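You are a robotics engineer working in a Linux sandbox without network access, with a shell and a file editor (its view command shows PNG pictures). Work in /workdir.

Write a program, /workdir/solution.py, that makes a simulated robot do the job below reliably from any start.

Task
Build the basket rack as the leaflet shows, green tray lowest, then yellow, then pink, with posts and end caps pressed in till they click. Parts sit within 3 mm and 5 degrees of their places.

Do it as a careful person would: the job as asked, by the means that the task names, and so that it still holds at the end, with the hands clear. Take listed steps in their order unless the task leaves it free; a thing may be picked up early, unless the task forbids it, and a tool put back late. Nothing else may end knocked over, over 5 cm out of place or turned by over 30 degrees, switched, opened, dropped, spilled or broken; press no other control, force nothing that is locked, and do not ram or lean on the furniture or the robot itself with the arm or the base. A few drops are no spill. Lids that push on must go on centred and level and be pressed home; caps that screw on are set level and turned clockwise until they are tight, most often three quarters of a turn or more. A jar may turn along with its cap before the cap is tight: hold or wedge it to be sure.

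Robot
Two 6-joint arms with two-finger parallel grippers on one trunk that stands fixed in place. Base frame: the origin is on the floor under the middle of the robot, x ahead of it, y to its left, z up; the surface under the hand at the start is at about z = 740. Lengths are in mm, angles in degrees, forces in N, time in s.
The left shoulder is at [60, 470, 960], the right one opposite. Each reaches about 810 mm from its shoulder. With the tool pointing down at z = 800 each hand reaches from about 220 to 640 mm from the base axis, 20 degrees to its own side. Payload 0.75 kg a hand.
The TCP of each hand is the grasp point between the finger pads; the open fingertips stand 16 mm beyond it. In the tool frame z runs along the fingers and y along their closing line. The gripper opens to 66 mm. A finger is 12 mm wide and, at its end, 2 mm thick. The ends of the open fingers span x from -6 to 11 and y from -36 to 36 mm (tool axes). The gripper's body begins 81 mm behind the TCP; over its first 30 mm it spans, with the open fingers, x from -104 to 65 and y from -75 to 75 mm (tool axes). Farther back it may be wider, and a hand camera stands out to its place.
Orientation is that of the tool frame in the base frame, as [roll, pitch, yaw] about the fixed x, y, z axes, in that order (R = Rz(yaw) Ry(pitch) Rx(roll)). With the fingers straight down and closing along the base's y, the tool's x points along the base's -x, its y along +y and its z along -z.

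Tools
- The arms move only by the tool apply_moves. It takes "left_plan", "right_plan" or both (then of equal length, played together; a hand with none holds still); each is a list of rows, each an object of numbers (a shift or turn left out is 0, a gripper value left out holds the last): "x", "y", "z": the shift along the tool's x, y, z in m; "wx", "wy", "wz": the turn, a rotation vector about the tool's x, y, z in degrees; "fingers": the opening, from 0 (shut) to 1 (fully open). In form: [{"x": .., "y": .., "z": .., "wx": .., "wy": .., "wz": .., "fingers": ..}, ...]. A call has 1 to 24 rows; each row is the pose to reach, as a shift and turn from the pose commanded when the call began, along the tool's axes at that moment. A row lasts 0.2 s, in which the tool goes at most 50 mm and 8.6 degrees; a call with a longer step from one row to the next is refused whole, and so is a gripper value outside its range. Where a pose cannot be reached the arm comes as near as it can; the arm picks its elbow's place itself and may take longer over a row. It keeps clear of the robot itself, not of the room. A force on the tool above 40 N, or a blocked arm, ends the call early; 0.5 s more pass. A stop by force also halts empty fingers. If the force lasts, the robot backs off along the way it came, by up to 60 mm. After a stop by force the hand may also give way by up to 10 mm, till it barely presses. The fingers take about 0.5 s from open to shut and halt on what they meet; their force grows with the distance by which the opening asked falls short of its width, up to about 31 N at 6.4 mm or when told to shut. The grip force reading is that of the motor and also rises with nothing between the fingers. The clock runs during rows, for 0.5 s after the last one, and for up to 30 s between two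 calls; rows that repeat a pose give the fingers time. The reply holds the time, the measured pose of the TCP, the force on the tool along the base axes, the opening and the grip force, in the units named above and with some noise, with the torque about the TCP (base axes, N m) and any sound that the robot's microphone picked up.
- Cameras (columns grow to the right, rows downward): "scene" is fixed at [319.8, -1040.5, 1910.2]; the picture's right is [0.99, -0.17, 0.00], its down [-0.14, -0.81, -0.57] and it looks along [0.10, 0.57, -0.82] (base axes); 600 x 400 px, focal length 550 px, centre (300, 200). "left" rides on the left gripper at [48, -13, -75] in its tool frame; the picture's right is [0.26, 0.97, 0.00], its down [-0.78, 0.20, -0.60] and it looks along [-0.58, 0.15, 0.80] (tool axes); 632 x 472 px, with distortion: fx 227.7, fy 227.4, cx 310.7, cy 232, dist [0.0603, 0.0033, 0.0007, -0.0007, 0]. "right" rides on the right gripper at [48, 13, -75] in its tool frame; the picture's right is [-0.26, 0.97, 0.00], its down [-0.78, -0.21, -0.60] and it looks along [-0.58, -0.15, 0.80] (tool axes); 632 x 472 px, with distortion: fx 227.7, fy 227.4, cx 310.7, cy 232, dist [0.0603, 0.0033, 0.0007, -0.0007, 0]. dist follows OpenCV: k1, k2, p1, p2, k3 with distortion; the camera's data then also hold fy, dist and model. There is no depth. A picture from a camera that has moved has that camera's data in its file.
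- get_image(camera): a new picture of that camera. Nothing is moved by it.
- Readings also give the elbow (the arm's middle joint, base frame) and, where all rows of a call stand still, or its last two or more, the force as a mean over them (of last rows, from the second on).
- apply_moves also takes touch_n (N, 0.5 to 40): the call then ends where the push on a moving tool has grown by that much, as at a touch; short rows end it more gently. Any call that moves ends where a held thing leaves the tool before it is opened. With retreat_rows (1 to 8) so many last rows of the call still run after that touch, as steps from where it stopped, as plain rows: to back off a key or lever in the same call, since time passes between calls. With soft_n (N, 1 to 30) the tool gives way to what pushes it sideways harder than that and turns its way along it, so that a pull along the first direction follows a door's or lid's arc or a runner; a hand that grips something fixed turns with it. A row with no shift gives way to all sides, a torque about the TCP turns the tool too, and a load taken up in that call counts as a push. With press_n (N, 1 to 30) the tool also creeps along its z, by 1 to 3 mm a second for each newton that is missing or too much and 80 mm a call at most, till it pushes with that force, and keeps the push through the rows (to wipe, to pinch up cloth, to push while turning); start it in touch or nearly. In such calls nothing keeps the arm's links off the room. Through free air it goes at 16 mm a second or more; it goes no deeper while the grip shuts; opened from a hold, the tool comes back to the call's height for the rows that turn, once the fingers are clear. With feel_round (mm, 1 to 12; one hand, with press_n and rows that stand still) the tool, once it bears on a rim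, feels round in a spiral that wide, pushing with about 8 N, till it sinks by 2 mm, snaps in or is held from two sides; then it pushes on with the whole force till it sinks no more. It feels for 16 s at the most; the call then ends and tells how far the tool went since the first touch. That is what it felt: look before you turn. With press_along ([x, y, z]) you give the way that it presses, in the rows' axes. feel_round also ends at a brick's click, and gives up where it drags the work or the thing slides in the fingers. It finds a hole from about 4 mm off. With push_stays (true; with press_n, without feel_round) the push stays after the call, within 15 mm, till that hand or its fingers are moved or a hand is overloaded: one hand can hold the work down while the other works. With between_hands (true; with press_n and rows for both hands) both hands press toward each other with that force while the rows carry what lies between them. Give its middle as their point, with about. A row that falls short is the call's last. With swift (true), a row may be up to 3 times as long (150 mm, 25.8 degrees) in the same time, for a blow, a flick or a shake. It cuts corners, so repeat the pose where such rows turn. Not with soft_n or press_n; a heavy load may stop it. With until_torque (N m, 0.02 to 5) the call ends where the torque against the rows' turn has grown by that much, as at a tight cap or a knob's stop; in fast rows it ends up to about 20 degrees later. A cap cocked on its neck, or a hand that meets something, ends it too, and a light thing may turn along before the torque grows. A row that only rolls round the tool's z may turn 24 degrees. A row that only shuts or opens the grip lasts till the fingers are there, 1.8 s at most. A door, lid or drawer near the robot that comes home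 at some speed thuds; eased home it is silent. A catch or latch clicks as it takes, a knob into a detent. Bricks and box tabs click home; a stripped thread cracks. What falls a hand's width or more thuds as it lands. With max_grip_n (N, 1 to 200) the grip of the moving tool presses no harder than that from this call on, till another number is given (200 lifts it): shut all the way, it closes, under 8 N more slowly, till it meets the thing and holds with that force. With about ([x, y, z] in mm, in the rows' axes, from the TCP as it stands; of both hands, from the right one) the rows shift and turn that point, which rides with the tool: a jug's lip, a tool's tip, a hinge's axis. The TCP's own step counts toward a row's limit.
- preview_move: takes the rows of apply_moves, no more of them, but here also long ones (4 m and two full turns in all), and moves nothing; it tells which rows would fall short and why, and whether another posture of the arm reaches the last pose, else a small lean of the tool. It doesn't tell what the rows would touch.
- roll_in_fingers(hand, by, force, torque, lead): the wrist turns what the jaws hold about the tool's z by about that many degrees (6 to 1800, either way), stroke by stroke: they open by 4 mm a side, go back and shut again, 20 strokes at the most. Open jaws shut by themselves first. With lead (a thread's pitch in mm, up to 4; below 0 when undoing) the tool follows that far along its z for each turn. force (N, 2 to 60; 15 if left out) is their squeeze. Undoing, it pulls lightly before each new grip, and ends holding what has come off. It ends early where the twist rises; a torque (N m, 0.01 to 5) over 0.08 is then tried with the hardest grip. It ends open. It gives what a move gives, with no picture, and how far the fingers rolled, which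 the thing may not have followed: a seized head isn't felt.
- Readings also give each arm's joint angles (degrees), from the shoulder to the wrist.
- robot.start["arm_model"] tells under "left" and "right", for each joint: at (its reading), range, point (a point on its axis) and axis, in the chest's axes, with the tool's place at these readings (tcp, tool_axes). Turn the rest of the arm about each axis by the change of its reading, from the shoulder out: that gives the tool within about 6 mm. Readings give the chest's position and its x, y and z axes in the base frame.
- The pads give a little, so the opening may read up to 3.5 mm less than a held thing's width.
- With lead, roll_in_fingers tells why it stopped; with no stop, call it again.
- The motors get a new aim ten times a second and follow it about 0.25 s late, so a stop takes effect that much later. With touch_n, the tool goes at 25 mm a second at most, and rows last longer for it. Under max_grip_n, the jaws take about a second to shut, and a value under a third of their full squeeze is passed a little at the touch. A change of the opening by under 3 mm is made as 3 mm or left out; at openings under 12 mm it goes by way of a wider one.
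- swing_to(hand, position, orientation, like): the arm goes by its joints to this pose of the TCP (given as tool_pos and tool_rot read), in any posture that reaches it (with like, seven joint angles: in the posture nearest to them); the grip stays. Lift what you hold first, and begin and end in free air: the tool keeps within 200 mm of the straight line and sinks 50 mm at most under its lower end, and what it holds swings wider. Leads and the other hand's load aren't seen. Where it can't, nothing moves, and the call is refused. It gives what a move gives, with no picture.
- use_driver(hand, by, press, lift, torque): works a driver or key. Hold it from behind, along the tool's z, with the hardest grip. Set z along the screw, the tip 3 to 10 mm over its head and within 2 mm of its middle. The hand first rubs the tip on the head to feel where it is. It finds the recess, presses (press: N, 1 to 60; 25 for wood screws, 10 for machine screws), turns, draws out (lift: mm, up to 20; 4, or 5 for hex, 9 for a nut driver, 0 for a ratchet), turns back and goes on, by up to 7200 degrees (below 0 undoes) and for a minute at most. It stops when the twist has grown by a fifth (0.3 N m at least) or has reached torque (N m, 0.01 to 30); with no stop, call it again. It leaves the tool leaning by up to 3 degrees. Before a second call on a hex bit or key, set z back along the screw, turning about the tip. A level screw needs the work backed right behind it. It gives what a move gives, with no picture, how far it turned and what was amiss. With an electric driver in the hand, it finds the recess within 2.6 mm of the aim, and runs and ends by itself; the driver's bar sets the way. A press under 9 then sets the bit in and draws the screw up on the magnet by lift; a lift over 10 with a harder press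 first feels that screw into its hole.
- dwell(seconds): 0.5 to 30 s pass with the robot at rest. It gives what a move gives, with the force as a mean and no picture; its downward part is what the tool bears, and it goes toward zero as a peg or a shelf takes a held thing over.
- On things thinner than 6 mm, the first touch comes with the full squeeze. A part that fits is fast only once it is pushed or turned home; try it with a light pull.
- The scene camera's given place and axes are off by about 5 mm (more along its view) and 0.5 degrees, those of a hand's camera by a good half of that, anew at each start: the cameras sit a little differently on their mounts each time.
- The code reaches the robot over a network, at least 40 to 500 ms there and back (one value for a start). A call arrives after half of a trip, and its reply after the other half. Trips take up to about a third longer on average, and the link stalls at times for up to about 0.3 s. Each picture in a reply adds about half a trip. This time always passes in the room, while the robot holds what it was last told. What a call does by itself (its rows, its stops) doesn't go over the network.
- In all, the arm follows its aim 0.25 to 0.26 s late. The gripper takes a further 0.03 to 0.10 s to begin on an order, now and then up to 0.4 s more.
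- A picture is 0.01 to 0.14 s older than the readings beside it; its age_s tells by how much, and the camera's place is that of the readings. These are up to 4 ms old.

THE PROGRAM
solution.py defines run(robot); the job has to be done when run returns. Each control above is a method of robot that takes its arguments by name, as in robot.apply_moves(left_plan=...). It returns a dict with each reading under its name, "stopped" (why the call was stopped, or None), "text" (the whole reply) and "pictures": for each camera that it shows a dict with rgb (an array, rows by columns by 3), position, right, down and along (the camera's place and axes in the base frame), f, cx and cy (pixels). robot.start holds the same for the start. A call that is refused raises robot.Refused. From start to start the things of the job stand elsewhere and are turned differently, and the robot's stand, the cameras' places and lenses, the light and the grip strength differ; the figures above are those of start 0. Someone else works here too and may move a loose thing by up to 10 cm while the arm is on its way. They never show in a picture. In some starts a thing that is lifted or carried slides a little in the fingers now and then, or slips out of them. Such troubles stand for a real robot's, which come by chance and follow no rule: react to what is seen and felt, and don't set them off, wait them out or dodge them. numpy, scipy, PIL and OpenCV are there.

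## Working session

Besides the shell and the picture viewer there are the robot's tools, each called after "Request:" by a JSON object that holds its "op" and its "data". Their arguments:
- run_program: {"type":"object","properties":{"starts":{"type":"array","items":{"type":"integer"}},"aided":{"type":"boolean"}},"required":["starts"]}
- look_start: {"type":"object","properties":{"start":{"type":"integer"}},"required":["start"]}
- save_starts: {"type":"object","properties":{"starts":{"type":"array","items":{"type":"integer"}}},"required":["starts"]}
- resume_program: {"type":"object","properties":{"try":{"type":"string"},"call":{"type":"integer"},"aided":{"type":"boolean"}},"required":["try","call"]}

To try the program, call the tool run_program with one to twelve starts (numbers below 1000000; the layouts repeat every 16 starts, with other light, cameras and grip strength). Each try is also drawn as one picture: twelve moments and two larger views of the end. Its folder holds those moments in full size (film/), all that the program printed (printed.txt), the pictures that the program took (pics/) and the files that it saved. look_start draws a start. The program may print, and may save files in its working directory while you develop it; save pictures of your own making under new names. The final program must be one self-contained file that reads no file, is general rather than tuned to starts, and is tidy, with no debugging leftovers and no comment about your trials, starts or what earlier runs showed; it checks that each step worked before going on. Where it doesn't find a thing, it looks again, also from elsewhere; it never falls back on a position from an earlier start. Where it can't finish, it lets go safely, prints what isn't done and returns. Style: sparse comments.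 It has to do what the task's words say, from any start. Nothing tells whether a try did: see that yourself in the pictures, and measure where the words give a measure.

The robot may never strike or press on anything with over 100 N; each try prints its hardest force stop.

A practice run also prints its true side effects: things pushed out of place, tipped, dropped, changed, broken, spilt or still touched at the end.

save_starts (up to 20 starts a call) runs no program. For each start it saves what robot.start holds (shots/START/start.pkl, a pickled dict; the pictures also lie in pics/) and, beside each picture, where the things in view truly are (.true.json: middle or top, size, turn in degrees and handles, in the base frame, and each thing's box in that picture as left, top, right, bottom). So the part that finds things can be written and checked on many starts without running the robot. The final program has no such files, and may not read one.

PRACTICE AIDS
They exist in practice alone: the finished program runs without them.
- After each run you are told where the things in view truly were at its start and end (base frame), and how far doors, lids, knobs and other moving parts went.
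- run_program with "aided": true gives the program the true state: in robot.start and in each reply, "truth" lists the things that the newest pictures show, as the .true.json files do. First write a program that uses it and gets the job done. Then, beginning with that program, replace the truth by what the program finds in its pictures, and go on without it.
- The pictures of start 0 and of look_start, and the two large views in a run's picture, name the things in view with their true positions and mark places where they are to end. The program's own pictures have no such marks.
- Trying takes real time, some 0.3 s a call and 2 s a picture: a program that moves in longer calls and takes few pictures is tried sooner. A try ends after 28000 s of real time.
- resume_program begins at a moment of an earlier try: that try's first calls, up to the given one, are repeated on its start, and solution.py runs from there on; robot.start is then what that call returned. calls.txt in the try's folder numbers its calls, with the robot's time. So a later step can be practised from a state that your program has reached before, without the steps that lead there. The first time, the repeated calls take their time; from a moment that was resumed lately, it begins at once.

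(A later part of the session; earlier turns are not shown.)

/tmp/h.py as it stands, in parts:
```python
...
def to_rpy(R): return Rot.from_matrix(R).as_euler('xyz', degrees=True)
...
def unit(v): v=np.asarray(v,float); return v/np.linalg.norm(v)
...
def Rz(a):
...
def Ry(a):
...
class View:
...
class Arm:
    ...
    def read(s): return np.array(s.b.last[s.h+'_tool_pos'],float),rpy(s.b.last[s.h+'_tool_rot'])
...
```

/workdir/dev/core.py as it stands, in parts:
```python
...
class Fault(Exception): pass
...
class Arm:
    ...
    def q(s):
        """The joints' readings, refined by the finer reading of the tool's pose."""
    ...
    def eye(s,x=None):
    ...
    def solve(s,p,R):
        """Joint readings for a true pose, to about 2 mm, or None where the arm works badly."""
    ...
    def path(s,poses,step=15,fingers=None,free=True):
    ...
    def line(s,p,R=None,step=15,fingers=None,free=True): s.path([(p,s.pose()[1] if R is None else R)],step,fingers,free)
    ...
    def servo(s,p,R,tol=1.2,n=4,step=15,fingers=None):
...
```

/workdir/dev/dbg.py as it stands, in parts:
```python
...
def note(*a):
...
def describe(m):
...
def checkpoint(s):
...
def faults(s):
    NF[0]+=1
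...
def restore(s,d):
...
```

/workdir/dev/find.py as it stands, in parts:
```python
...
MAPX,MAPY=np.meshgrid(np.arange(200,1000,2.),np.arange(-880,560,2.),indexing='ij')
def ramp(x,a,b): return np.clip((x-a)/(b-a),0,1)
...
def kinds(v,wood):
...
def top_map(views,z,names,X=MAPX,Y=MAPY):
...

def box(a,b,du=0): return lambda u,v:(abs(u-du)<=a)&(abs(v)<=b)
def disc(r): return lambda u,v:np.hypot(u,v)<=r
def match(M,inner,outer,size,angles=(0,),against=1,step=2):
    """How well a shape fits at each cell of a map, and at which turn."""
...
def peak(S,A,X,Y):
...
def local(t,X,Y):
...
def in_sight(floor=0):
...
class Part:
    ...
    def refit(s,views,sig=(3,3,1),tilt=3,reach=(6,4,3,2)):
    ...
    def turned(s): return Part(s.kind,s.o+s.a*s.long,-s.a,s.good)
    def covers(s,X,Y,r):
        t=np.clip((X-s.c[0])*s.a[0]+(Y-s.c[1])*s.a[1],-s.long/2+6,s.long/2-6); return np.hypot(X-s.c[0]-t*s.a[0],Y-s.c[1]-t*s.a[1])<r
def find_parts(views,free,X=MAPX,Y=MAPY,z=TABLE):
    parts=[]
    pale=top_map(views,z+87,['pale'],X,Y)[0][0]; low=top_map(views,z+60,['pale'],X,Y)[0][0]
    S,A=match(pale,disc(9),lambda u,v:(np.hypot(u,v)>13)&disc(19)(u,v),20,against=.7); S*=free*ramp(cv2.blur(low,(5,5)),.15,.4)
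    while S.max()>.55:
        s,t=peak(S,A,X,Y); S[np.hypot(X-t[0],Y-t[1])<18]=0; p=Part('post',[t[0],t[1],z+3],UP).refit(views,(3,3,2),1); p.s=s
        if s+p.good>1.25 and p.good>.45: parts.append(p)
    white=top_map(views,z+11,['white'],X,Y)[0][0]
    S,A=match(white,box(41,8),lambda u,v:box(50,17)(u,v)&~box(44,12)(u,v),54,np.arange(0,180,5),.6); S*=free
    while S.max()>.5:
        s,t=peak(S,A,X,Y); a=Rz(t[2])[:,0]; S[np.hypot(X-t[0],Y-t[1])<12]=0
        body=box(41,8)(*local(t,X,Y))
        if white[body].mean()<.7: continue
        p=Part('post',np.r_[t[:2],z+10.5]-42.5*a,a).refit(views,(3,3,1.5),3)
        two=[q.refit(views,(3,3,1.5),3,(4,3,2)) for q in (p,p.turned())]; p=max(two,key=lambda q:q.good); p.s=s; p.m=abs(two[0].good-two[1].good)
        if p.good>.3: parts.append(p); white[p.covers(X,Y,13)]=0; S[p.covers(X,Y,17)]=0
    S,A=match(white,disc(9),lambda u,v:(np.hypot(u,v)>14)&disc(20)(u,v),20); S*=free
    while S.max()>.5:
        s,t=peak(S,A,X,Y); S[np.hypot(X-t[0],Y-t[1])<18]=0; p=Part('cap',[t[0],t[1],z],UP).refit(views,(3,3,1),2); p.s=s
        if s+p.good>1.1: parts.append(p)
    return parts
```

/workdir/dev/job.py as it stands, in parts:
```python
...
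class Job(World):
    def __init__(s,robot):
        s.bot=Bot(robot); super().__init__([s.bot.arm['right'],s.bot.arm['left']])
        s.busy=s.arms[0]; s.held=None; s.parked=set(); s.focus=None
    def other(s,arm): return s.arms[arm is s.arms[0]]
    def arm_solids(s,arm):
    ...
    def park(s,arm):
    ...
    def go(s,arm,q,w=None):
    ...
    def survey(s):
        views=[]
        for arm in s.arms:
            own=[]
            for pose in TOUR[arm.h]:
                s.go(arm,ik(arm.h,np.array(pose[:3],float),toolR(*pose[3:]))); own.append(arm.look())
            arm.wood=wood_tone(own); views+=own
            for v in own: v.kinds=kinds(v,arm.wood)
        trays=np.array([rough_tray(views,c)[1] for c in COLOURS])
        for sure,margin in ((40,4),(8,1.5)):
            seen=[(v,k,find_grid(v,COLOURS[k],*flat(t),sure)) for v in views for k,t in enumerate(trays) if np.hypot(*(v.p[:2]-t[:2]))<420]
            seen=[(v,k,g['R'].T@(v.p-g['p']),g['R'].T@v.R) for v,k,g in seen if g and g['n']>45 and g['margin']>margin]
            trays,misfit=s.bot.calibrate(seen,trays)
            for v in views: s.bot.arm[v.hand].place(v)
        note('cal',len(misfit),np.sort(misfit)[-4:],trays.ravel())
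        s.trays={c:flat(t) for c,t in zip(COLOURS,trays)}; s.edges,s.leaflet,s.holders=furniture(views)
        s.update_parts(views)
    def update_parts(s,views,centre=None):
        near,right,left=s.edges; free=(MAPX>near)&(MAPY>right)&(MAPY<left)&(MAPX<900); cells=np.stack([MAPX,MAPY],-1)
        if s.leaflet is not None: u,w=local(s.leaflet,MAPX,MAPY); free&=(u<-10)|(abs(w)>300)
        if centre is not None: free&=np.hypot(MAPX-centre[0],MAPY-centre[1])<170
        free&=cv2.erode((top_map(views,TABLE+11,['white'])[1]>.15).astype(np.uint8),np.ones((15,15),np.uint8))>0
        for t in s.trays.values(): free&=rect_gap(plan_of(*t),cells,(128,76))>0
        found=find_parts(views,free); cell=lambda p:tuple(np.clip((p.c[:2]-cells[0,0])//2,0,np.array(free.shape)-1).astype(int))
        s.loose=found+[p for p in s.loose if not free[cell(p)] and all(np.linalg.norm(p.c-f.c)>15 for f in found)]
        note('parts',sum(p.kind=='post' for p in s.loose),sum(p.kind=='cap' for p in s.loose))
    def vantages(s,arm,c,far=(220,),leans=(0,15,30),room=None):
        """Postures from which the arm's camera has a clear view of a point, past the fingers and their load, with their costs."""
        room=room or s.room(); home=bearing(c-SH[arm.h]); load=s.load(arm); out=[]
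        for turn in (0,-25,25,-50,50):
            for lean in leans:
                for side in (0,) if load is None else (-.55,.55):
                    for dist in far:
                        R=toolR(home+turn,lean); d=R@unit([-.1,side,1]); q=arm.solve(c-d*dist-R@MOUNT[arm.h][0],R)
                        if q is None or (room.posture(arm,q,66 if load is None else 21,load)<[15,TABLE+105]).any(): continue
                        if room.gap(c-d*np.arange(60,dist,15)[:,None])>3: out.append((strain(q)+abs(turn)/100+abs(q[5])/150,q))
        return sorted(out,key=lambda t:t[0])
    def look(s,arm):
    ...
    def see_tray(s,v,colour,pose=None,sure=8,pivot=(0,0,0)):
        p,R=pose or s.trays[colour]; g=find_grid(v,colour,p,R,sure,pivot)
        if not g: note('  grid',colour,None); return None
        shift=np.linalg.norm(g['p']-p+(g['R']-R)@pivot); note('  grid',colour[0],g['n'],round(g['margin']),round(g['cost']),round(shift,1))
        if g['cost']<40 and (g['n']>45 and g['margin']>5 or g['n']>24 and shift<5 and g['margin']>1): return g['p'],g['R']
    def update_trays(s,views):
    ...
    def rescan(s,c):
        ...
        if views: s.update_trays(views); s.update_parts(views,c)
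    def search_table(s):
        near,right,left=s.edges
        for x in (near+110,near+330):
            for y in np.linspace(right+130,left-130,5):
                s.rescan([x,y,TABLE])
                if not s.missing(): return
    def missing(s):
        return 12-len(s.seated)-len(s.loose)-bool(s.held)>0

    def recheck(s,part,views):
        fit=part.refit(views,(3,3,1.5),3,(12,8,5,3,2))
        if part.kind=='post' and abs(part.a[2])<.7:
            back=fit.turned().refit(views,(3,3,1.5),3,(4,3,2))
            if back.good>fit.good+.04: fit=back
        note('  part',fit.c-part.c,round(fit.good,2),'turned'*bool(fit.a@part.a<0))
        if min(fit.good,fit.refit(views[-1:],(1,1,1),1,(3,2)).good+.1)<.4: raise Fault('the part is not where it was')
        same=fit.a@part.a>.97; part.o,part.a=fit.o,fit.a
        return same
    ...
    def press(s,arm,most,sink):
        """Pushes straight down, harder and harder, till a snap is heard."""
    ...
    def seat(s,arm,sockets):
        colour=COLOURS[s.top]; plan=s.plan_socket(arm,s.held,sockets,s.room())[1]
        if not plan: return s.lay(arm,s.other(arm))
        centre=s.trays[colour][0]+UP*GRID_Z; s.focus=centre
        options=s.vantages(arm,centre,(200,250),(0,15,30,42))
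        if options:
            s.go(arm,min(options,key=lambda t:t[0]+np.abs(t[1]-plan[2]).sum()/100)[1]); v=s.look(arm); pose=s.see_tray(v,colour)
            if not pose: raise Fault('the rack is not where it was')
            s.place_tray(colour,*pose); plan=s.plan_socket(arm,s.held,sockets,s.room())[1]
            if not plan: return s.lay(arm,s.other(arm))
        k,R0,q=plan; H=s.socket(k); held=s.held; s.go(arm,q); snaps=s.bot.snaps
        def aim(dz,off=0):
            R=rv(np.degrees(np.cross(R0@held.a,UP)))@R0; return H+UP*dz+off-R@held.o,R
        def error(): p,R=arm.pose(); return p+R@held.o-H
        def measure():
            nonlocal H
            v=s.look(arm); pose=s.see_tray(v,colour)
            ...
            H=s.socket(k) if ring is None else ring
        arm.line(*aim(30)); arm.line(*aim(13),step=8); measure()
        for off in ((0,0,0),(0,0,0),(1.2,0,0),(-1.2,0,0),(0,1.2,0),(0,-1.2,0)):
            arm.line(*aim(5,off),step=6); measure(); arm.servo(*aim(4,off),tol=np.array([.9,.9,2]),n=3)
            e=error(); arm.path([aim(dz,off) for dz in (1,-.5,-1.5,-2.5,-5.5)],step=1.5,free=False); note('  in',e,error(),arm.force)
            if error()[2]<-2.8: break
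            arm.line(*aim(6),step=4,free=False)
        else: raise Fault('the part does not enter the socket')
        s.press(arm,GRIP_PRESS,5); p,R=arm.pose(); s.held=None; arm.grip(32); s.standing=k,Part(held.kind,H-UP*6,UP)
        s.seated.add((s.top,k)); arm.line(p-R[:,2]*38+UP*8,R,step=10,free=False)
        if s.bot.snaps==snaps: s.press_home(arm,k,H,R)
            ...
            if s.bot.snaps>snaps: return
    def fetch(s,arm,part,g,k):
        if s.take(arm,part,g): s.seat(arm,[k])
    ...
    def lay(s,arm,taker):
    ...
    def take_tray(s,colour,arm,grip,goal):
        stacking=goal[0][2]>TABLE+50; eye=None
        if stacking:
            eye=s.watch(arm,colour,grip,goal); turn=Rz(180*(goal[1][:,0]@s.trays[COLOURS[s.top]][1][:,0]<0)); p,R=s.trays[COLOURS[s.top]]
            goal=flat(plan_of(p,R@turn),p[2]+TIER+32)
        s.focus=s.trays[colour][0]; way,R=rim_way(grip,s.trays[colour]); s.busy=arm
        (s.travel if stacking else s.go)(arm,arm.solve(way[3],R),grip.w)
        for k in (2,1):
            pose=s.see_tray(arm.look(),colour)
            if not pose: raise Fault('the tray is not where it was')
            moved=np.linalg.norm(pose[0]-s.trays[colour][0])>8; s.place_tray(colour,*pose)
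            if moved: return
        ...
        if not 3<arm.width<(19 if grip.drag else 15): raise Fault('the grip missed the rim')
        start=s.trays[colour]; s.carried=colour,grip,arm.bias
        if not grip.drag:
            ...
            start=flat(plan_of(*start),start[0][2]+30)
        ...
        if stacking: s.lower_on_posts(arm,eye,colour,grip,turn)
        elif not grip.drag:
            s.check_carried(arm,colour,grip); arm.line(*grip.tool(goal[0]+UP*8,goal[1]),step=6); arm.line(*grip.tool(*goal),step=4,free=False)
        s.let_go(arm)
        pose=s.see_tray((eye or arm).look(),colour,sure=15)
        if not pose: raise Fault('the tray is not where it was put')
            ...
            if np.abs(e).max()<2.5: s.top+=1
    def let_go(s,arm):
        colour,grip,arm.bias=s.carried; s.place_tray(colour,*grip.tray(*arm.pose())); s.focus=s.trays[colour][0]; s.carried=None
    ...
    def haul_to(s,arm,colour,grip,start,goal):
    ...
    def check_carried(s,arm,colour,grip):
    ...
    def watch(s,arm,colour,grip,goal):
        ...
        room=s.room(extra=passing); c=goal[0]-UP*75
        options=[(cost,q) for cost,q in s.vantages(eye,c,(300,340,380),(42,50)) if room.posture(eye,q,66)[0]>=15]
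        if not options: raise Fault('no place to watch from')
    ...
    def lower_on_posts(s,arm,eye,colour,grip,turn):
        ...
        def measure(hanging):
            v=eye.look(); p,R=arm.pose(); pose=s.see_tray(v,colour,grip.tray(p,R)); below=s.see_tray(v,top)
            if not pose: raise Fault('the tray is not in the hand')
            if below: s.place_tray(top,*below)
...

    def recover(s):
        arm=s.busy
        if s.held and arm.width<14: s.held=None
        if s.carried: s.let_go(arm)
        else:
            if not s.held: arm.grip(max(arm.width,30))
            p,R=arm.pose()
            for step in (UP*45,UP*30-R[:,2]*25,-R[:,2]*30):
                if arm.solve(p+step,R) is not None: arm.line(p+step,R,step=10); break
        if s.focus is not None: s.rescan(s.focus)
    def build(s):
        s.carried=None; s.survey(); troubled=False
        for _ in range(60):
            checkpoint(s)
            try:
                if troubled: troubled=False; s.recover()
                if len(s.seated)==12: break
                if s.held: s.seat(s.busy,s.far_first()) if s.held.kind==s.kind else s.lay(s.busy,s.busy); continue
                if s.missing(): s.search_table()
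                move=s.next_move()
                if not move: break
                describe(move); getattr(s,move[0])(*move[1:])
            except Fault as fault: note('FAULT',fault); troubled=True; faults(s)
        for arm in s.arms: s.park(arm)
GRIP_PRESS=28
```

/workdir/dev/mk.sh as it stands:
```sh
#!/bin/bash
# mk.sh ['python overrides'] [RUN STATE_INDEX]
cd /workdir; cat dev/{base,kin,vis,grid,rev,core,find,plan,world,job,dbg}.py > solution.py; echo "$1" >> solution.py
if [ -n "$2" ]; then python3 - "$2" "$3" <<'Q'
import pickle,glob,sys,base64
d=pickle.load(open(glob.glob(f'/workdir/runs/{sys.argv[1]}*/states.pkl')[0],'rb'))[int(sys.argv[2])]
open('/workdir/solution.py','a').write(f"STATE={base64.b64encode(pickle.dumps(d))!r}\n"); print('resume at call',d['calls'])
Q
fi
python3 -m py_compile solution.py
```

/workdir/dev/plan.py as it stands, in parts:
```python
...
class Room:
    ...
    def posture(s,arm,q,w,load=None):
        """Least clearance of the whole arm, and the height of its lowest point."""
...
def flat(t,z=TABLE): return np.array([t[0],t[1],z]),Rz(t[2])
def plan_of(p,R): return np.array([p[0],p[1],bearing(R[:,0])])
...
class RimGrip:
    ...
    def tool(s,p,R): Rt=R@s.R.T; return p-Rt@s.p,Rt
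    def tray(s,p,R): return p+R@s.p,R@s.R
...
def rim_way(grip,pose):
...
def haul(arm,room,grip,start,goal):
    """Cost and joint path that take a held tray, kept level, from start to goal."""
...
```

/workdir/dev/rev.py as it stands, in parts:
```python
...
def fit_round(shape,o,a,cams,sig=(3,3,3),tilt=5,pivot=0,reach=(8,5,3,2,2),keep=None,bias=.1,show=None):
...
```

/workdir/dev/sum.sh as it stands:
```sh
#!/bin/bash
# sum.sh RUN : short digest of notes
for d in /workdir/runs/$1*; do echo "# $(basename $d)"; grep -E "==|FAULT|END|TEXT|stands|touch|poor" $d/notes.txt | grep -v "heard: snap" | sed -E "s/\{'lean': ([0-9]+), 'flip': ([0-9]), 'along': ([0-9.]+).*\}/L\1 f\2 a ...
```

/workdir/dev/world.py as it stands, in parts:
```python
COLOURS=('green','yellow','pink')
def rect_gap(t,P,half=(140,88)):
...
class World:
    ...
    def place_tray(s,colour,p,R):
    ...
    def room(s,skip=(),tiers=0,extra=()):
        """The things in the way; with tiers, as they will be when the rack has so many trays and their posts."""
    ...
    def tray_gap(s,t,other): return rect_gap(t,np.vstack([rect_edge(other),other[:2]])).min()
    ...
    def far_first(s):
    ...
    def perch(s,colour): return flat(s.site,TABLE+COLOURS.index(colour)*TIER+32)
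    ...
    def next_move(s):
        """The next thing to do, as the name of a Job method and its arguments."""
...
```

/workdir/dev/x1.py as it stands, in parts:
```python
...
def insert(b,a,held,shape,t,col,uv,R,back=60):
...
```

View /workdir/v/a.png

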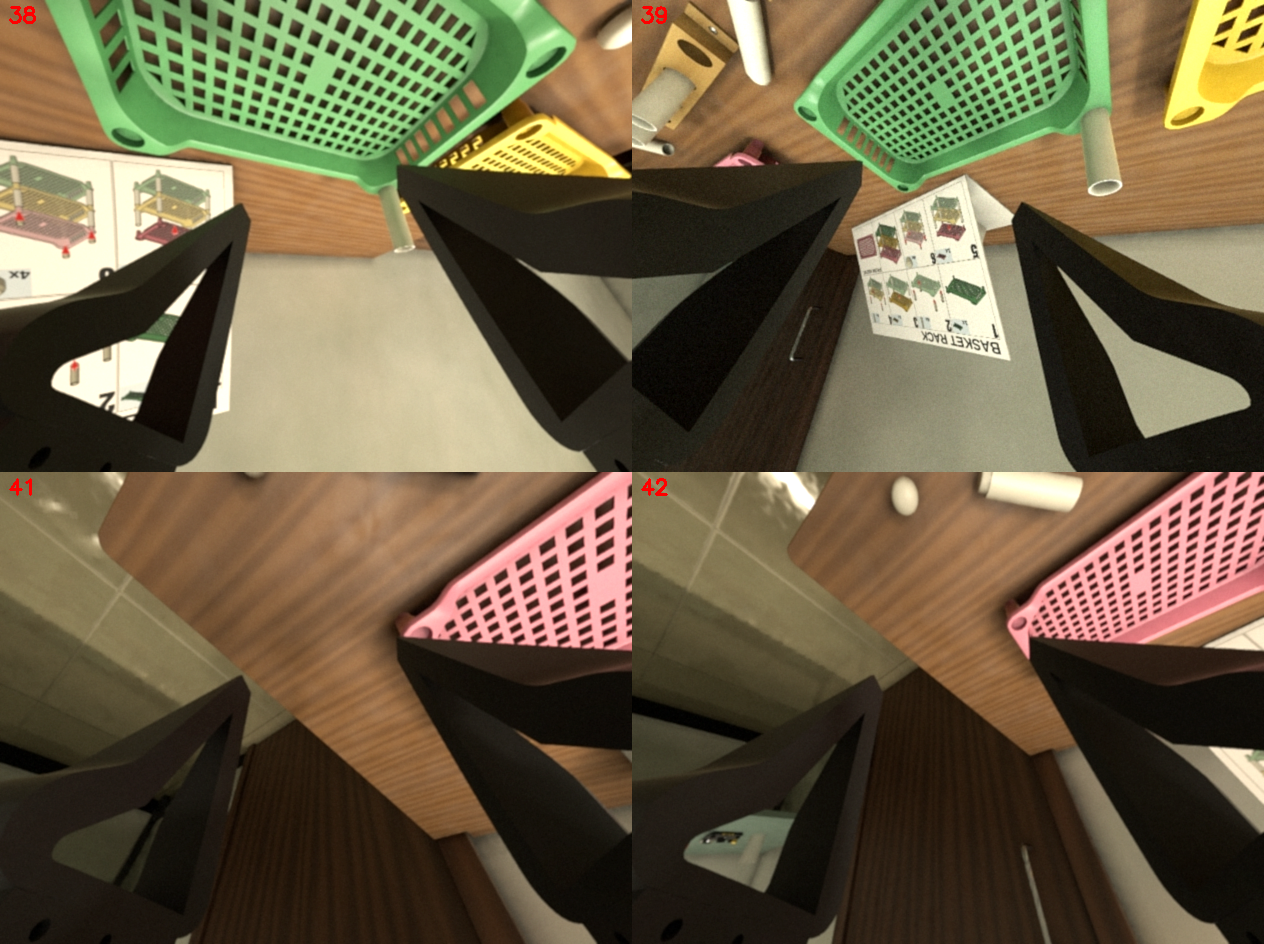

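```bash
cd /workdir && cat > dev/ed.py <<'E'
def sub(f,a,b,n=1):
    f=f'/workdir/dev/{f}.py'; s=open(f).read(); assert a in s,(f,a); open(f,'w').write(s.replace(a,b,n))
def cut(f,a,z,b):
    "replace from a up to (not including) z"
    f=f'/workdir/dev/{f}.py'; s=open(f).read(); i=s.index(a); j=s.index(z,i+1) if z else len(s); open(f,'w').write(s[:i]+b+s[j:])
E
cp dev/job.py dev/job_old.py; python3 - <<'E'
import sys; sys.path.insert(0,'dev'); from ed import *
sub('job',"s.busy=s.arms[0]; s.held=None; s.parked=set(); s.focus=None","s.busy=s.arms[0]; s.held=s.carried=s.focus=None; s.parked=set(); s.lost=0")
cut('job',"    def update_parts(","    def vantages(",'''    def update_parts(s,views,centre=None):
        near,right,left=s.edges; free=(MAPX>near)&(MAPY>right)&(MAPY<left)&(MAPX<900); cells=np.stack([MAPX,MAPY],-1)
        if s.leaflet is not None: u,w=local(s.leaflet,MAPX,MAPY); free&=(u<-10)|(abs(w)>300)
        away=np.zeros(free.shape) if centre is None else np.hypot(MAPX-centre[0],MAPY-centre[1])
        free&=away<240; seen=lambda z:cv2.erode((top_map(views,z+11,['white'])[1]>.15).astype(np.uint8),np.ones((15,15),np.uint8))>0
        floors=[]
        for n,(p,R) in enumerate(s.trays[c] for c in COLOURS):
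            inside=rect_gap(plan_of(p,R),cells,(128,76))==0; free&=~inside
            if n>=s.top and centre is not None: floors.append((p[2]+GRID_Z,inside&(away<240)))
        cell=lambda p:tuple(np.clip((p.c[:2]-cells[0,0])//2,0,np.array(free.shape)-1).astype(int))
        for z,area in [(TABLE,free)]+floors:
            area=area&seen(z)
            if not area.any(): continue
            sure=area&(away<170); found=[p for p in find_parts(views,area,z,centre is not None) if sure[cell(p)]]
            s.loose=found+[p for p in s.loose if not sure[cell(p)] and all(np.linalg.norm(p.c-f.c)>15 for f in found)]
        note('parts',sum(p.kind=='post' for p in s.loose),sum(p.kind=='cap' for p in s.loose))
''')
sub('job',"def vantages(s,arm,c,far=(220,),leans=(0,15,30),room=None):","def vantages(s,arm,c,far=(220,),leans=(0,15,30)):")
sub('job',"room=room or s.room(); home=","room=s.room(); home=")
sub('job',"if g['cost']<40 and (g['n']>45 and g['margin']>5 or g['n']>24 and shift<5 and g['margin']>1): return","if g['n']>45 and g['margin']>5 and g['cost']<40 or g['n']>24 and shift<5 and g['margin']>1: return")
cut('job',"    def search_table(","    def recheck(",'''    def search_table(s):
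        near,right,left=s.edges
        spots=[np.array([near+x,y,TABLE]) for x in (100,290,470) for y in np.linspace(right+120,left-120,5)]
        for c in sorted(spots,key=lambda c:np.hypot(*(c-s.focus)[:2])):
            if s.lacking()>s.lost: s.rescan(c)
        s.lost=s.lacking()
    def lacking(s):
        known=[p.kind for p in s.loose+[s.held] if p]+['cap' if n==2 else 'post' for n,k in s.seated]
        return max(0,8-known.count('post'))+max(0,4-known.count('cap'))

''')
sub('job',"        s.update_parts(views)\n","        s.update_parts(views); s.focus=s.trays['green'][0]\n")
# seating
cut('job',"        s.press(arm,GRIP_PRESS,5)","    def fetch(",'''        s.press(arm,GRIP_PRESS,5); p,R=arm.pose(); s.held=None; arm.grip(32); arm.line(p-R[:,2]*38+UP*8,R,step=10,free=False)
        s.seated.add((s.top,k))
        if s.bot.snaps==snaps: s.press_home(arm,k,H,R)
    def press_home(s,arm,k,H,R):
        """Presses a part that stands in its socket on its top, with shut fingers."""
        snaps=s.bot.snaps
        for attempt in range(3):
            part=Part(s.kind,H-UP*6,UP); v=arm.look()
            f=fit_round(part.shape,part.o,UP,[(v,v.p,v.R)],(.7,.7,1.5),3,keep=in_sight(H[2]+1)); note('  stands',f['o']-H,np.degrees(f['a'][:2]),round(f['good'],2))
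            if f['good']<.3: s.seated.discard((s.top,k)); raise Fault('the part has left its socket')
            corner=TIPS[(TIPS@R[2]).argmin()]; top=f['o']+f['a']*part.long; depth=5 if part.kind=='post' else 0
            p=top+unit(R[:,2]*[1,1,0])*depth*.5-R@corner; back=arm.pose()[0]
            arm.line(np.r_[back[:2],p[2]+12],R,fingers=0); arm.servo(p+UP*8,R,tol=1,n=3); arm.servo(p+UP*2,R,n=2,step=4); arm.line(p-UP*(depth+1.5),R,step=2,free=False)
            note('  touch',arm.pose()[0]-p,arm.force); s.press(arm,36,8); arm.line(p+UP*14,R,step=6,free=False); arm.line(np.r_[back[:2],p[2]+14],R,fingers=.5); arm.line(back,R)
            if s.bot.snaps>snaps: return
''')
# trays
sub('job',"start=s.trays[colour]; s.carried=colour,grip,arm.bias","start=s.trays[colour]; s.carried=colour,grip,arm.bias; s.rest=start")
cut('job',"        elif not grip.drag:\n            s.check_carried","        s.let_go(arm)\n        pose","        elif not grip.drag: s.set_down(arm,colour,grip,goal)\n")
sub('job',"    def let_go(s,arm):",'''    def set_down(s,arm,colour,grip,goal):
        s.check_carried(arm,colour,grip); arm.line(*grip.tool(goal[0]+UP*8,goal[1]),step=6); arm.line(*grip.tool(*goal),step=4,free=False)
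    def put_back(s,arm):
        colour,grip,_=s.carried; p,R=grip.tray(*arm.pose()); clear=flat(plan_of(p,R),max(p[2]+10,s.perch(colour)[0][2]*(s.tray_gap(s.rack,plan_of(p,R))<10)))
        arm.line(*grip.tool(*clear),step=4,free=False); s.haul_to(arm,colour,grip,clear,(s.rest[0]+UP*20,s.rest[1])); s.set_down(arm,colour,grip,s.rest)
    def let_go(s,arm):''')
cut('job',"        options=[(cost,q) for cost,q in s.vantages(eye","        if not pose: raise Fault('the rack is not where it was')\n        s.place_tray(top",'''        options=[q for cost,q in s.vantages(eye,c,(300,340,380),(42,50)) if room.posture(eye,q,66)[0]>=15]
        if not options: eye=arm; options=[q for cost,q in s.vantages(arm,c,(220,300))]
        if not options: raise Fault('no place to see the rack from')
        s.go(eye,options[0],66); pose=s.see_tray(eye.look(),top)
''')
sub('job',"""            v=eye.look(); p,R=arm.pose(); pose=s.see_tray(v,colour,grip.tray(p,R)); below=s.see_tray(v,top)
""","""            v=eye.look(); p,R=arm.pose(); below=s.see_tray(v,top)
            pose=s.see_tray(v,colour,grip.tray(p,R)) or s.see_tray(arm.look(),colour,grip.tray(p,R),6,grip.pivot)
""")
cut('job',"    def recover(s):",None,'''    def recover(s):
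        arm=s.busy
        if s.held and arm.width<14: s.held=None; s.focus=np.r_[arm.pose()[0][:2],TABLE]
        if s.carried:
            if arm.width>3 and not s.carried[1].drag:
                try: s.put_back(arm)
                except Fault as fault: note('FAULT',fault)
            s.let_go(arm)
        else:
            if not s.held: arm.grip(max(arm.width,30))
            p,R=arm.pose()
            for step in (UP*45,UP*30-R[:,2]*25,-R[:,2]*30):
                if arm.solve(p+step,R) is not None: arm.line(p+step,R,step=10); break
        s.rescan(s.focus)
    def build(s):
        s.survey(); troubled=False
        for _ in range(60):
            checkpoint(s)
            try:
                if troubled: troubled=False; s.recover()
                if len(s.seated)==12: break
                if s.held: s.seat(s.busy,s.far_first()) if s.held.kind==s.kind else s.lay(s.busy,s.busy); continue
                s.search_table(); move=s.next_move()
                if not move: break
                describe(move); getattr(s,move[0])(*move[1:])
            except Fault as fault: note('FAULT',fault); troubled=True; faults(s)
        for arm in s.arms: s.park(arm)
GRIP_PRESS=28
''')
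cut('find',"def find_parts(",None,'''def best_fit(starts,views,enough=.75):
    """The best of the fits from these starts; the first is taken if it is good enough."""
    first=starts[0].refit(views,(3,3,1.5),3)
    if first.good>enough: return first
    return max([first]+[p.refit(views,(4,4,4),10).refit(views,(2,2,2),5,(3,2)) for p in starts[1:]],key=lambda p:p.good-.05*(p is not first))
def find_parts(views,free,z,tumbled):
    """Posts and caps on a floor at height z; if tumbled, also in the poses that a fall leaves them in."""
    i,j=np.nonzero(free); part=np.s_[max(0,i.min()-30):i.max()+30,max(0,j.min()-30):j.max()+30]; X,Y,free=MAPX[part],MAPY[part],free[part]; parts=[]
    pale=top_map(views,z+87,['pale'],X,Y)[0][0]; low=top_map(views,z+60,['pale'],X,Y)[0][0]
    S,A=match(pale,disc(9),lambda u,v:(np.hypot(u,v)>13)&disc(19)(u,v),20,against=.7); S*=free*ramp(cv2.blur(low,(5,5)),.15,.4)
    while S.max()>.55:
        s,t=peak(S,A,X,Y); S[np.hypot(X-t[0],Y-t[1])<18]=0; p=Part('post',[t[0],t[1],z+3],UP).refit(views,(3,3,2),1)
        if s+p.good>1.25 and p.good>.45: parts.append(p)
    white=top_map(views,z+11,['white'],X,Y)[0][0]
    S,A=match(white,box(41,8),lambda u,v:box(50,17)(u,v)&~box(44,12)(u,v),54,np.arange(0,180,5),.6); S*=free
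    while S.max()>.5-.15*tumbled:
        s,t=peak(S,A,X,Y); S[np.hypot(X-t[0],Y-t[1])<12]=0
        if white[box(41,8)(*local(t,X,Y))].mean()<.7-.2*tumbled: continue
        axes=[Rz(t[2])@Ry(slope)[:,0] for slope in (0,14,-14,28,-28)[:5 if tumbled else 1]]
        p=best_fit([Part('post',np.r_[t[:2],z+10.5+40*abs(a[2])]-42.5*a,a) for a in axes],views)
        p=max((q.refit(views,(3,3,1.5),3,(4,3,2)) for q in (p,p.turned())),key=lambda q:q.good)
        if p.good>.3+.1*tumbled: parts.append(p); white[p.covers(X,Y,13)]=0; S[p.covers(X,Y,17)]=0
    S,A=match(white,disc(9),lambda u,v:(np.hypot(u,v)>14)&disc(20)(u,v),20); S*=free
    while S.max()>.5:
        s,t=peak(S,A,X,Y); S[np.hypot(X-t[0],Y-t[1])<18]=0
        axes=[UP]+([-UP]+[Rz(az)@Ry(-20)[:,0] for az in range(0,360,45)] if tumbled else [])
        p=best_fit([Part('cap',np.r_[t[:2],z+10.5]-10.5*a,a) for a in axes],views)
        if s+p.good>1.1 and p.good>.5*tumbled: parts.append(p)
    return parts
''')
E
dev/mk.sh 'MAXF=6'
```

```text
(no output)
```

Request:
{"op": "run_program", "data": {"starts": [2,5,7]}}

```text
start 2: the program ran to its end; ended at 805 s after 514 calls; force stops 0; side effects: rk high is still touched; picture: runs/024_start2/film.png
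truly, at the start (base frame, mm): basket tray middle [592.0, -204.0, 762.0], turned -94.0 degrees; basket tray middle [585.0, 152.0, 762.0], turned -85.0 degrees; basket tray middle [621.0, -520.0, 762.0], turned 5.0 degrees; rack post middle [412.0, 72.0, 786.0], turned -90.0 degrees; rack post middle [412.0, 17.0, 786.0], turned -90.0 degrees; rack post middle [412.0, -38.0, 786.0], turned -90.0 degrees; rack post middle [423.0, -162.0, 751.0], turned -175.0 degrees; rack post middle [452.0, -232.0, 751.0], turned -83.0 degrees; rack post middle [412.0, -283.0, 786.0], turned -90.0 degrees; rack post middle [412.0, -338.0, 786.0], turned -90.0 degrees; rack post middle [337.0, -310.0, 751.0], turned 81.0 degrees; end cap middle [339.0, 76.0, 750.0], turned 170.0 degrees; end cap middle [508.0, -26.0, 750.0], turned -120.0 degrees; end cap middle [438.0, -453.0, 750.0], turned -109.0 degrees; end cap middle [385.0, -510.0, 750.0], turned -43.0 degrees
truly, at the end (base frame, mm): basket tray middle [573.0, -22.0, 762.0], turned -88.0 degrees; basket tray middle [573.0, -22.0, 872.0], turned -88.0 degrees; basket tray middle [532.0, -556.0, 790.0], turned 88.0 degrees; rack post middle [642.0, 107.0, 820.0], turned -92.0 degrees; rack post middle [495.0, 102.0, 820.0], turned -91.0 degrees; rack post middle [642.0, 107.0, 930.0], turned -120.0 degrees; rack post middle [504.0, -151.0, 930.0], turned -69.0 degrees; rack post middle [651.0, -145.0, 930.0], turned -135.0 degrees; rack post middle [503.0, -150.0, 820.0], turned -100.0 degrees; rack post middle [651.0, -145.0, 820.0], turned -130.0 degrees; rack post middle [495.0, 102.0, 930.0], turned -145.0 degrees; end cap middle [339.0, 76.0, 750.0], turned 170.0 degrees; end cap middle [379.0, 181.0, 750.0],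 turned 5.0 degrees; end cap middle [438.0, -453.0, 750.0], turned -109.0 degrees; end cap middle [385.0, -510.0, 750.0], turned -43.0 degrees
373/90 FAULT no clear way
411/100 FAULT no clear way for the tray
441/108 FAULT no clear way for the tray
464/115 FAULT the tray is not where it was
485/122 FAULT no clear way for the tray
514/130 FAULT no clear way for the tray
514/130 END seated 8 top 1 faults 6 t 804.9 cpu 57

start 5: the program ran to its end; ended at 897 s after 513 calls; force stops 0; side effects: none; picture: runs/024_start5/film.png
truly, at the start (base frame, mm): basket tray middle [594.0, -180.0, 762.0], turned -90.0 degrees; basket tray middle [598.0, 138.0, 762.0], turned -92.0 degrees; basket tray middle [583.0, -493.0, 762.0], turned -89.0 degrees; rack post middle [412.0, 72.0, 786.0], turned -90.0 degrees; rack post middle [412.0, 17.0, 786.0], turned -90.0 degrees; rack post middle [412.0, -38.0, 786.0], turned -90.0 degrees; rack post middle [410.0, -172.0, 750.0], turned 54.0 degrees; rack post middle [412.0, -228.0, 786.0], turned -90.0 degrees; rack post middle [412.0, -283.0, 786.0], turned -90.0 degrees; rack post middle [412.0, -338.0, 786.0], turned -90.0 degrees; rack post middle [436.0, -444.0, 751.0], turned -117.0 degrees; end cap middle [333.0, 197.0, 750.0], turned -82.0 degrees; end cap middle [348.0, -31.0, 750.0], turned 169.0 degrees; end cap middle [373.0, -488.0, 750.0], turned -173.0 degrees; end cap middle [449.0, -603.0, 750.0], turned 84.0 degrees
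truly, at the end (base frame, mm): basket tray middle [557.0, -21.0, 762.0], turned -86.0 degrees; basket tray middle [557.0, -21.0, 872.0], turned -86.0 degrees; basket tray middle [557.0, -21.0, 982.0], turned -86.0 degrees; rack post middle [622.0, 110.0, 930.0], turned -108.0 degrees; rack post middle [475.0, 100.0, 930.0], turned 22.0 degrees; rack post middle [640.0, -142.0, 930.0], turned -40.0 degrees; rack post middle [492.0, -152.0, 820.0], turned -100.0 degrees; rack post middle [639.0, -143.0, 820.0], turned -119.0 degrees; rack post middle [492.0, -152.0, 930.0], turned -81.0 degrees; end cap middle [621.0, 110.0, 1008.0], turned 7.0 degrees; end cap middle [474.0, 100.0, 1008.0], turned 168.0 degrees; end cap middle [493.0, -152.0, 1008.0], turned 97.0 degrees; end cap middle [640.0, -141.0, 1008.0], turned -155.0 degrees
513/119 END seated 12 top 2 faults 0 t 897.1 cpu 28

start 7: the program ran to its end; ended at 790 s after 518 calls; force stops 0; side effects: rk high is still touched; picture: runs/024_start7/film.png
truly, at the start (base frame, mm): basket tray middle [572.0, -160.0, 762.0], turned -90.0 degrees; basket tray middle [568.0, 166.0, 762.0], turned -94.0 degrees; basket tray middle [580.0, -470.0, 762.0], turned -91.0 degrees; rack post middle [412.0, 73.0, 786.0], turned -90.0 degrees; rack post middle [412.0, 18.0, 786.0], turned -90.0 degrees; rack post middle [412.0, -37.0, 786.0], turned -90.0 degrees; rack post middle [439.0, -135.0, 751.0], turned 20.0 degrees; rack post middle [442.0, -198.0, 751.0], turned 108.0 degrees; rack post middle [412.0, -282.0, 786.0], turned -90.0 degrees; rack post middle [337.0, -260.0, 782.0], turned -96.0 degrees; rack post middle [443.0, -428.0, 751.0], turned -116.0 degrees; end cap middle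 [364.0, 128.0, 750.0], turned -73.0 degrees; end cap middle [440.0, 140.0, 750.0], turned -126.0 degrees; end cap middle [380.0, -558.0, 750.0], turned -39.0 degrees; end cap middle [424.0, -607.0, 750.0], turned 143.0 degrees
truly, at the end (base frame, mm): basket tray middle [547.0, -16.0, 762.0], turned -88.0 degrees; basket tray middle [546.0, -15.0, 872.0], turned -88.0 degrees; basket tray middle [600.0, -386.0, 792.0], turned -90.0 degrees; rack post middle [616.0, 113.0, 820.0], turned -92.0 degrees; rack post middle [469.0, 108.0, 820.0], turned -92.0 degrees; rack post middle [616.0, 113.0, 930.0], turned -121.0 degrees; rack post middle [624.0, -139.0, 820.0], turned -103.0 degrees; rack post middle [476.0, -144.0, 930.0], turned -70.0 degrees; rack post middle [477.0, -144.0, 820.0], turned -101.0 degrees; rack post middle [624.0, -139.0, 930.0], turned 156.0 degrees; rack post middle [468.0, 109.0, 930.0], turned -164.0 degrees; end cap middle [364.0, 128.0, 750.0], turned -73.0 degrees; end cap middle [440.0, 140.0, 750.0], turned -126.0 degrees; end cap middle [380.0, -558.0, 750.0], turned -39.0 degrees; end cap middle [424.0, -607.0, 750.0], turned 143.0 degrees; leaflet middle [802.0, -147.0, 873.0], turned -85.0 degrees
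382/95 FAULT no clear way for the tray
404/102 FAULT the tray is not where it was
428/109 FAULT no clear way for the tray
458/117 FAULT no clear way for the tray
489/125 FAULT no clear way for the tray
518/133 FAULT no clear way for the tray
518/133 END seated 8 top 1 faults 6 t 789.6 cpu 40
```

```bash
cd /workdir && cp solution.py dev/good_024.py; sed -n '/== tray pink/,$p' runs/024_start7/notes.txt | head -22 | cut -c1-130; echo; sed -n '/== tray pink/,$p' runs/024_start2/notes.txt | head -32 | cut -c1-130; echo;  sed -n '/== tray pink/,$p' runs/024_start5/notes.txt | grep -v -E "grid|part \[" | cut -c1-130
```

```text
366/91 == tray pink right [-134.7 0. 44.2] [546.6 -12.7 992.6]
369/92 grid y 119 32 11 2.3
371/93 grid p 90 21 0 1.5
374/94 grid p 81 8 4 0.1
380/94 rim [-1.2 -0.5 -0.2] 8.6 [2.3 -0.9 -0.4]
382/95 grid p 70 14 18 1.6
382/95 carried [-0. 0. 0.1]
382/95 haul inf
382/95 FAULT no clear way for the tray
383/95 haul 0.0
385/96 grid p 70 14 15 0.1
385/96 carried [0. 0. -0.]
397/99 rescan [581.2 -469.1 741.1] 3
397/99 parts 0 4
397/99 == tray pink right [-134.7 0. 44.2] [547.7 -14.6 992.6]
400/100 grid y 118 35 9 0.3
402/101 grid p 87 21 0 1.2
404/102 grid p 46 5 53 32.8
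404/102 FAULT the tray is not where it was
413/105 rescan [580. -469.6 739.4] 3
413/105 parts 0 4
413/105 == tray pink right [-134.7 0. 44.2] [547.4 -14.5 992.6]

373/90 == tray pink right drag [0. 82.5 26.] [593.8 -517.7 740.]
373/90 FAULT no clear way
381/93 rescan [623.8 -517.7 740.] 3
381/93 parts 0 4
381/93 == tray pink right drag [0. 82.5 26.] [594.1 -517.7 740.]
383/94 grid p 111 12 0 0.5
386/95 grid p 98 13 2 0.3
391/95 rim [-0.6 0.1 0.1] 13.8 [0.8 -0.2 0.7]
391/95 haul 0.0
396/96 grid p 112 10 2 4.6
396/96 put [596.4 -521.5 740.3] [0.2 -0. 87.7]
396/96 == tray pink right [-134.7 0. 44.2] [574.2 -19.8 992.6]
399/97 grid y 121 35 6 0.8
401/98 grid p 50 11 2 0.7
404/99 grid p 54 6 5 0.2
409/99 rim [0.7 -1.8 1.] 8.9 [-1.7 1.2 0.]
411/100 grid p 47 11 5 1.7
411/100 carried [-0.2 0.8 -0.1]
411/100 haul inf
411/100 FAULT no clear way for the tray
412/100 haul 0.0
414/101 grid p 47 13 5 0.1
414/101 carried [-0.1 0.1 0.1]
426/104 rescan [597.2 -521. 741.3] 3
426/104 parts 0 4
426/104 == tray pink right [-134.7 0. 44.2] [574.6 -19. 992.6]
429/105 grid y 120 39 2 0.3
431/106 grid p 50 11 7 1.4
434/107 grid p 56 6 5 0.6
439/107 rim [-1.2 -0.1 -1.8] 8.4 [-0.8 -0.3 -0.8]
441/108 grid p 52 14 4 2.4
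441/108 carried [-0.5 -0.4 -0.1]

365/87 == tray pink right [-134.7 0. 44.2] [559.4 -15.4 992.6]
377/90 rim [-0.9 -0.4 -0.7] 8.7 [1.7 -1. 0.3]
379/91 carried [-0.3 -0.2 -0.2]
379/91 haul 0.0
382/92 legs [-1.2 1.5 27.8] [-1.3 1.5 29.2] roll -1.2 [0.3 0.7 0.8]
384/93 legs [0.2 -1. 23.2] [1.5 -0.9 18.5] roll -0.9 [0.9 -0.4 1.1]
387/94 legs [0. 0.3 20.3] [-0.3 0.2 15.1] roll -0.2 [0.3 0.7 0.9]
389/95 legs [0.1 0.2 14.9] [-0.5 -0.2 1.4] roll 0.3 [-3. -4. -1.4]
391/96 legs [-0. 0.6 6.9] [-0.7 0.5 2.1] roll -0.4 [1.9 1.8 0.9]
393/97 legs [-0.5 0.8 0.2] [-0.7 0.7 2.1] roll 0.5 [2.4 1.4 3.6]
397/98 put [558.3 -16.2 959.7] [-0.1 -0.1 94.2]
397/98 legs [-0.6 0.6 0.5 -0.6 0.5 -0. -0.8 0.6 0.7 -0.8 0.5 0.2]
397/98 == fetch right cap [456.7 -600. 750.9] [-0. -0. 1.] {'lean': 45, 'flip': 0, 'along': 8.75, 'deep': 6, 'w': 34, 'aside': 0} 
406/100 grip [-0.9 0.9 0.1] 20.5 20
410/101 held [-0.8 0.3 1.2] 0.9 0.92 0.92
414/102 held [-0. -0.1 0.3] 0.7 0.92 0.94
414/102 ring [0.7 -0.1 0.1] 0.76 60
416/103 held [0. -0. -0.1] 0.1 0.87 0.87
416/103 ring [0.1 -0.4 0.1] 0.98 45
418/103 in [-0.8 0.3 4.4] [0.5 -0.1 -5.2] [1.7 0.6 5.1]
420/103 TEXT heard: snap
421/103 press 12 [0.7 -0.3 -1.2] [-3. -1.1 15.1]
424/103 == fetch left cap [333.1 200.3 751.] [0. -0. 1.] {'lean': 45, 'flip': 0, 'along': 8.75, 'deep': 6, 'w': 34, 'aside': 0} 2
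432/105 grip [1.2 0.7 -0.3] 20.5 20
435/106 held [-0.5 -0.1 0.8] 0.2 0.91 0.9
439/107 held [0.3 -0.3 -0.5] 1.2 0.79 0.8
439/107 ring [-0.4 0.4 0.2] 0.86 60
441/108 held [0.1 -0. -0.1] 0.3 0.83 0.88
441/108 ring [-0.5 0.4 0.1] 0.98 43
444/108 in [0.3 0.3 3.8] [-0.2 -0.5 -6.1] [2.3 -1.4 3.3]
448/108 TEXT heard: snap
449/108 press 20 [-0.7 1.1 -1.8] [-0.9 1.5 20.7]
452/108 == fetch left cap [349.2 -28.5 750.8] [0. -0. 1.] {'lean': 45, 'flip': 0, 'along': 8.75, 'deep': 6, 'w': 34, 'aside': 0} 3
461/110 grip [1. 0.6 0.6] 20.5 20
464/111 held [1. -0.3 0.7] 0.3 0.93 0.95
468/112 held [0.1 -0. -0.1] 0.1 0.85 0.92
468/112 ring [-0.7 -0. 0.2] 0.93 60
470/113 held [0.2 -0.1 -0.3] 0.3 0.85 0.92
470/113 ring [-1.3 -0. 0.] 0.98 42
472/113 in [-0.3 0.4 3.7] [0.3 0.2 -5.4] [0.3 0.7 2.1]
474/113 TEXT heard: snap
475/113 press 12 [0.4 0. -2.6] [0.5 0.6 15.1]
478/113 == fetch right cap [378.1 -485.7 750.7] [0. 0. 1.] {'lean': 45, 'flip': 0, 'along': 8.75, 'deep': 6, 'w': 34, 'aside': 0} 
487/115 grip [0.6 -0.4 0.3] 20.5 20
491/116 held [-0.5 -0. 0.9] 0.6 0.85 0.87
495/117 held [-0. -0.1 0.4] 0.6 0.84 0.83
495/117 ring [-0.6 -0. 0.1] 0.89 57
497/118 held [0.1 -0.1 0.] 0.7 0.8 0.79
497/118 ring [-0.7 0.1 -0.] 0.82 41
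500/118 in [-0.3 -0.2 4.3] [0.8 2. -0.4] [-0.2 0.3 5.8]
503/119 held [0.4 0.4 -1.3] 0.8 0.82 0.82
503/119 ring [-0.8 0. 0.] 0.82 42
505/119 in [0.3 0.4 2.4] [0.4 0. -5.4] [0.9 -0.6 2.]
508/119 TEXT heard: snap
509/119 press 16 [-0.2 0.2 -1.4] [1.6 1.6 20.5]
513/119 END seated 12 top 2 faults 0 t 897.1 cpu 28
```

View /workdir/runs/024_start5/film.png

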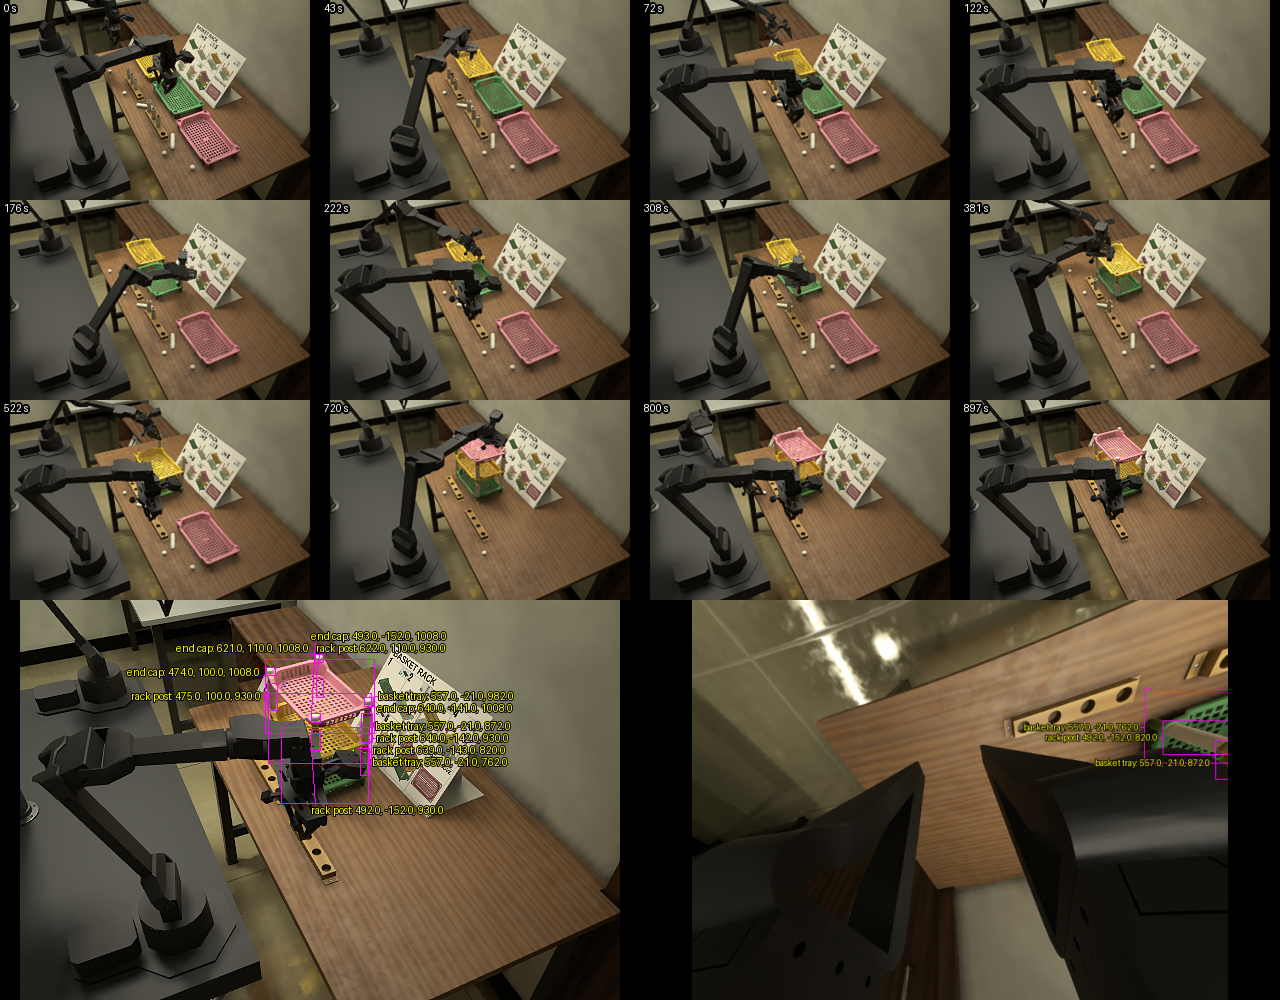

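```bash
cd /workdir && cat > dev/off.py <<'E'
import sys,glob,pickle,numpy as np,cv2
sys.path.insert(0,'/workdir'); import solution as S; from solution import *
np.set_printoptions(precision=1,suppress=True,linewidth=200)
class Fake:
    class Refused(Exception): pass
def load(run,call=None,idx=None):
    "Job in the state of the last checkpoint at or before call, readings of that call"
    d=glob.glob(f'/workdir/runs/{run}')[0]; ST=pickle.load(open(d+'/states.pkl','rb')); L,D,X=pickle.load(open(d+'/log.pkl','rb'))
    st=ST[idx] if idx is not None else [t for t in ST if t['calls']<=call][-1]; call=call or st['calls']
    r=Fake(); r.start=[l[2] for l in L[:call] if l and 'left_tool_pos' in l[2]][-1]
    j=Job(r); restore(j,st); j.D=D; j.L=L; S.BOT[0]=j.bot; return j
def view(j,n):
    v=View.__new__(View); v.__dict__.update(j.D[n-1]); v.rgb=cv2.imdecode(v.rgb,1); v.kinds=kinds(v,j.bot.arm[v.hand].wood); return v
E
cat > /tmp/a.py <<'E'
sys_path=__import__('sys').path.insert(0,'/workdir/dev')
from off import *
for run,call,c0 in (('024_start7',382,366),('024_start2',411,396)):
    j=load(run,call); arm=j.bot.arm['right']; _,colour,arm,grip,goal=j.next_move()
    start=j.trays['pink']; st=flat(plan_of(*start),start[0][2]+30)
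    print(haul(arm,j.room(['pink']),grip,start,goal)[0],haul(arm,j.room(['pink']),grip,st,goal)[0],haul(arm,j.room(['pink'],extra=j.arm_solids(j.other(arm))),grip,st,goal)[0],j.other(arm).pose()[0],goal[0],to_rpy(j.other(arm).pose()[1]))
j=load('024_start2',373); m=j.next_move(); _,colour,arm,grip,goal=m; way,R=rim_way(grip,j.trays[colour]); q=arm.solve(way[3],R)
for a in j.arms: print(a.h,a.q,a.pose()[0],a in j.parked,j.room().posture(a,a.q,32))
print(q,j.room().posture(arm,q,32))
E
python3 /tmp/a.py
```

```text
0.0 0.0 inf [ 459.7   86.5 1095.9] [547.7 -14.6 992.6] [-179.2   41.9  135.9]
0.0011263929922670816 0.0011263929922670816 inf [ 485.    80.4 1097.5] [574.6 -19.  992.6] [-179.8   42.   136.5]
right [ 12.   61.9  64.5  99.6 108.3  57. ] [ 519.6 -184.8  938.2] False [ 15.9 893.4]
left [ 11.1 -21.8 113.7   0.3  88.   11.4] [ 298.6  524.9 1051.5] True [  20.  1033.1]
[  7.6  43.1  63.3 -10.1  69.    5.2] [ 20. 838.]
```

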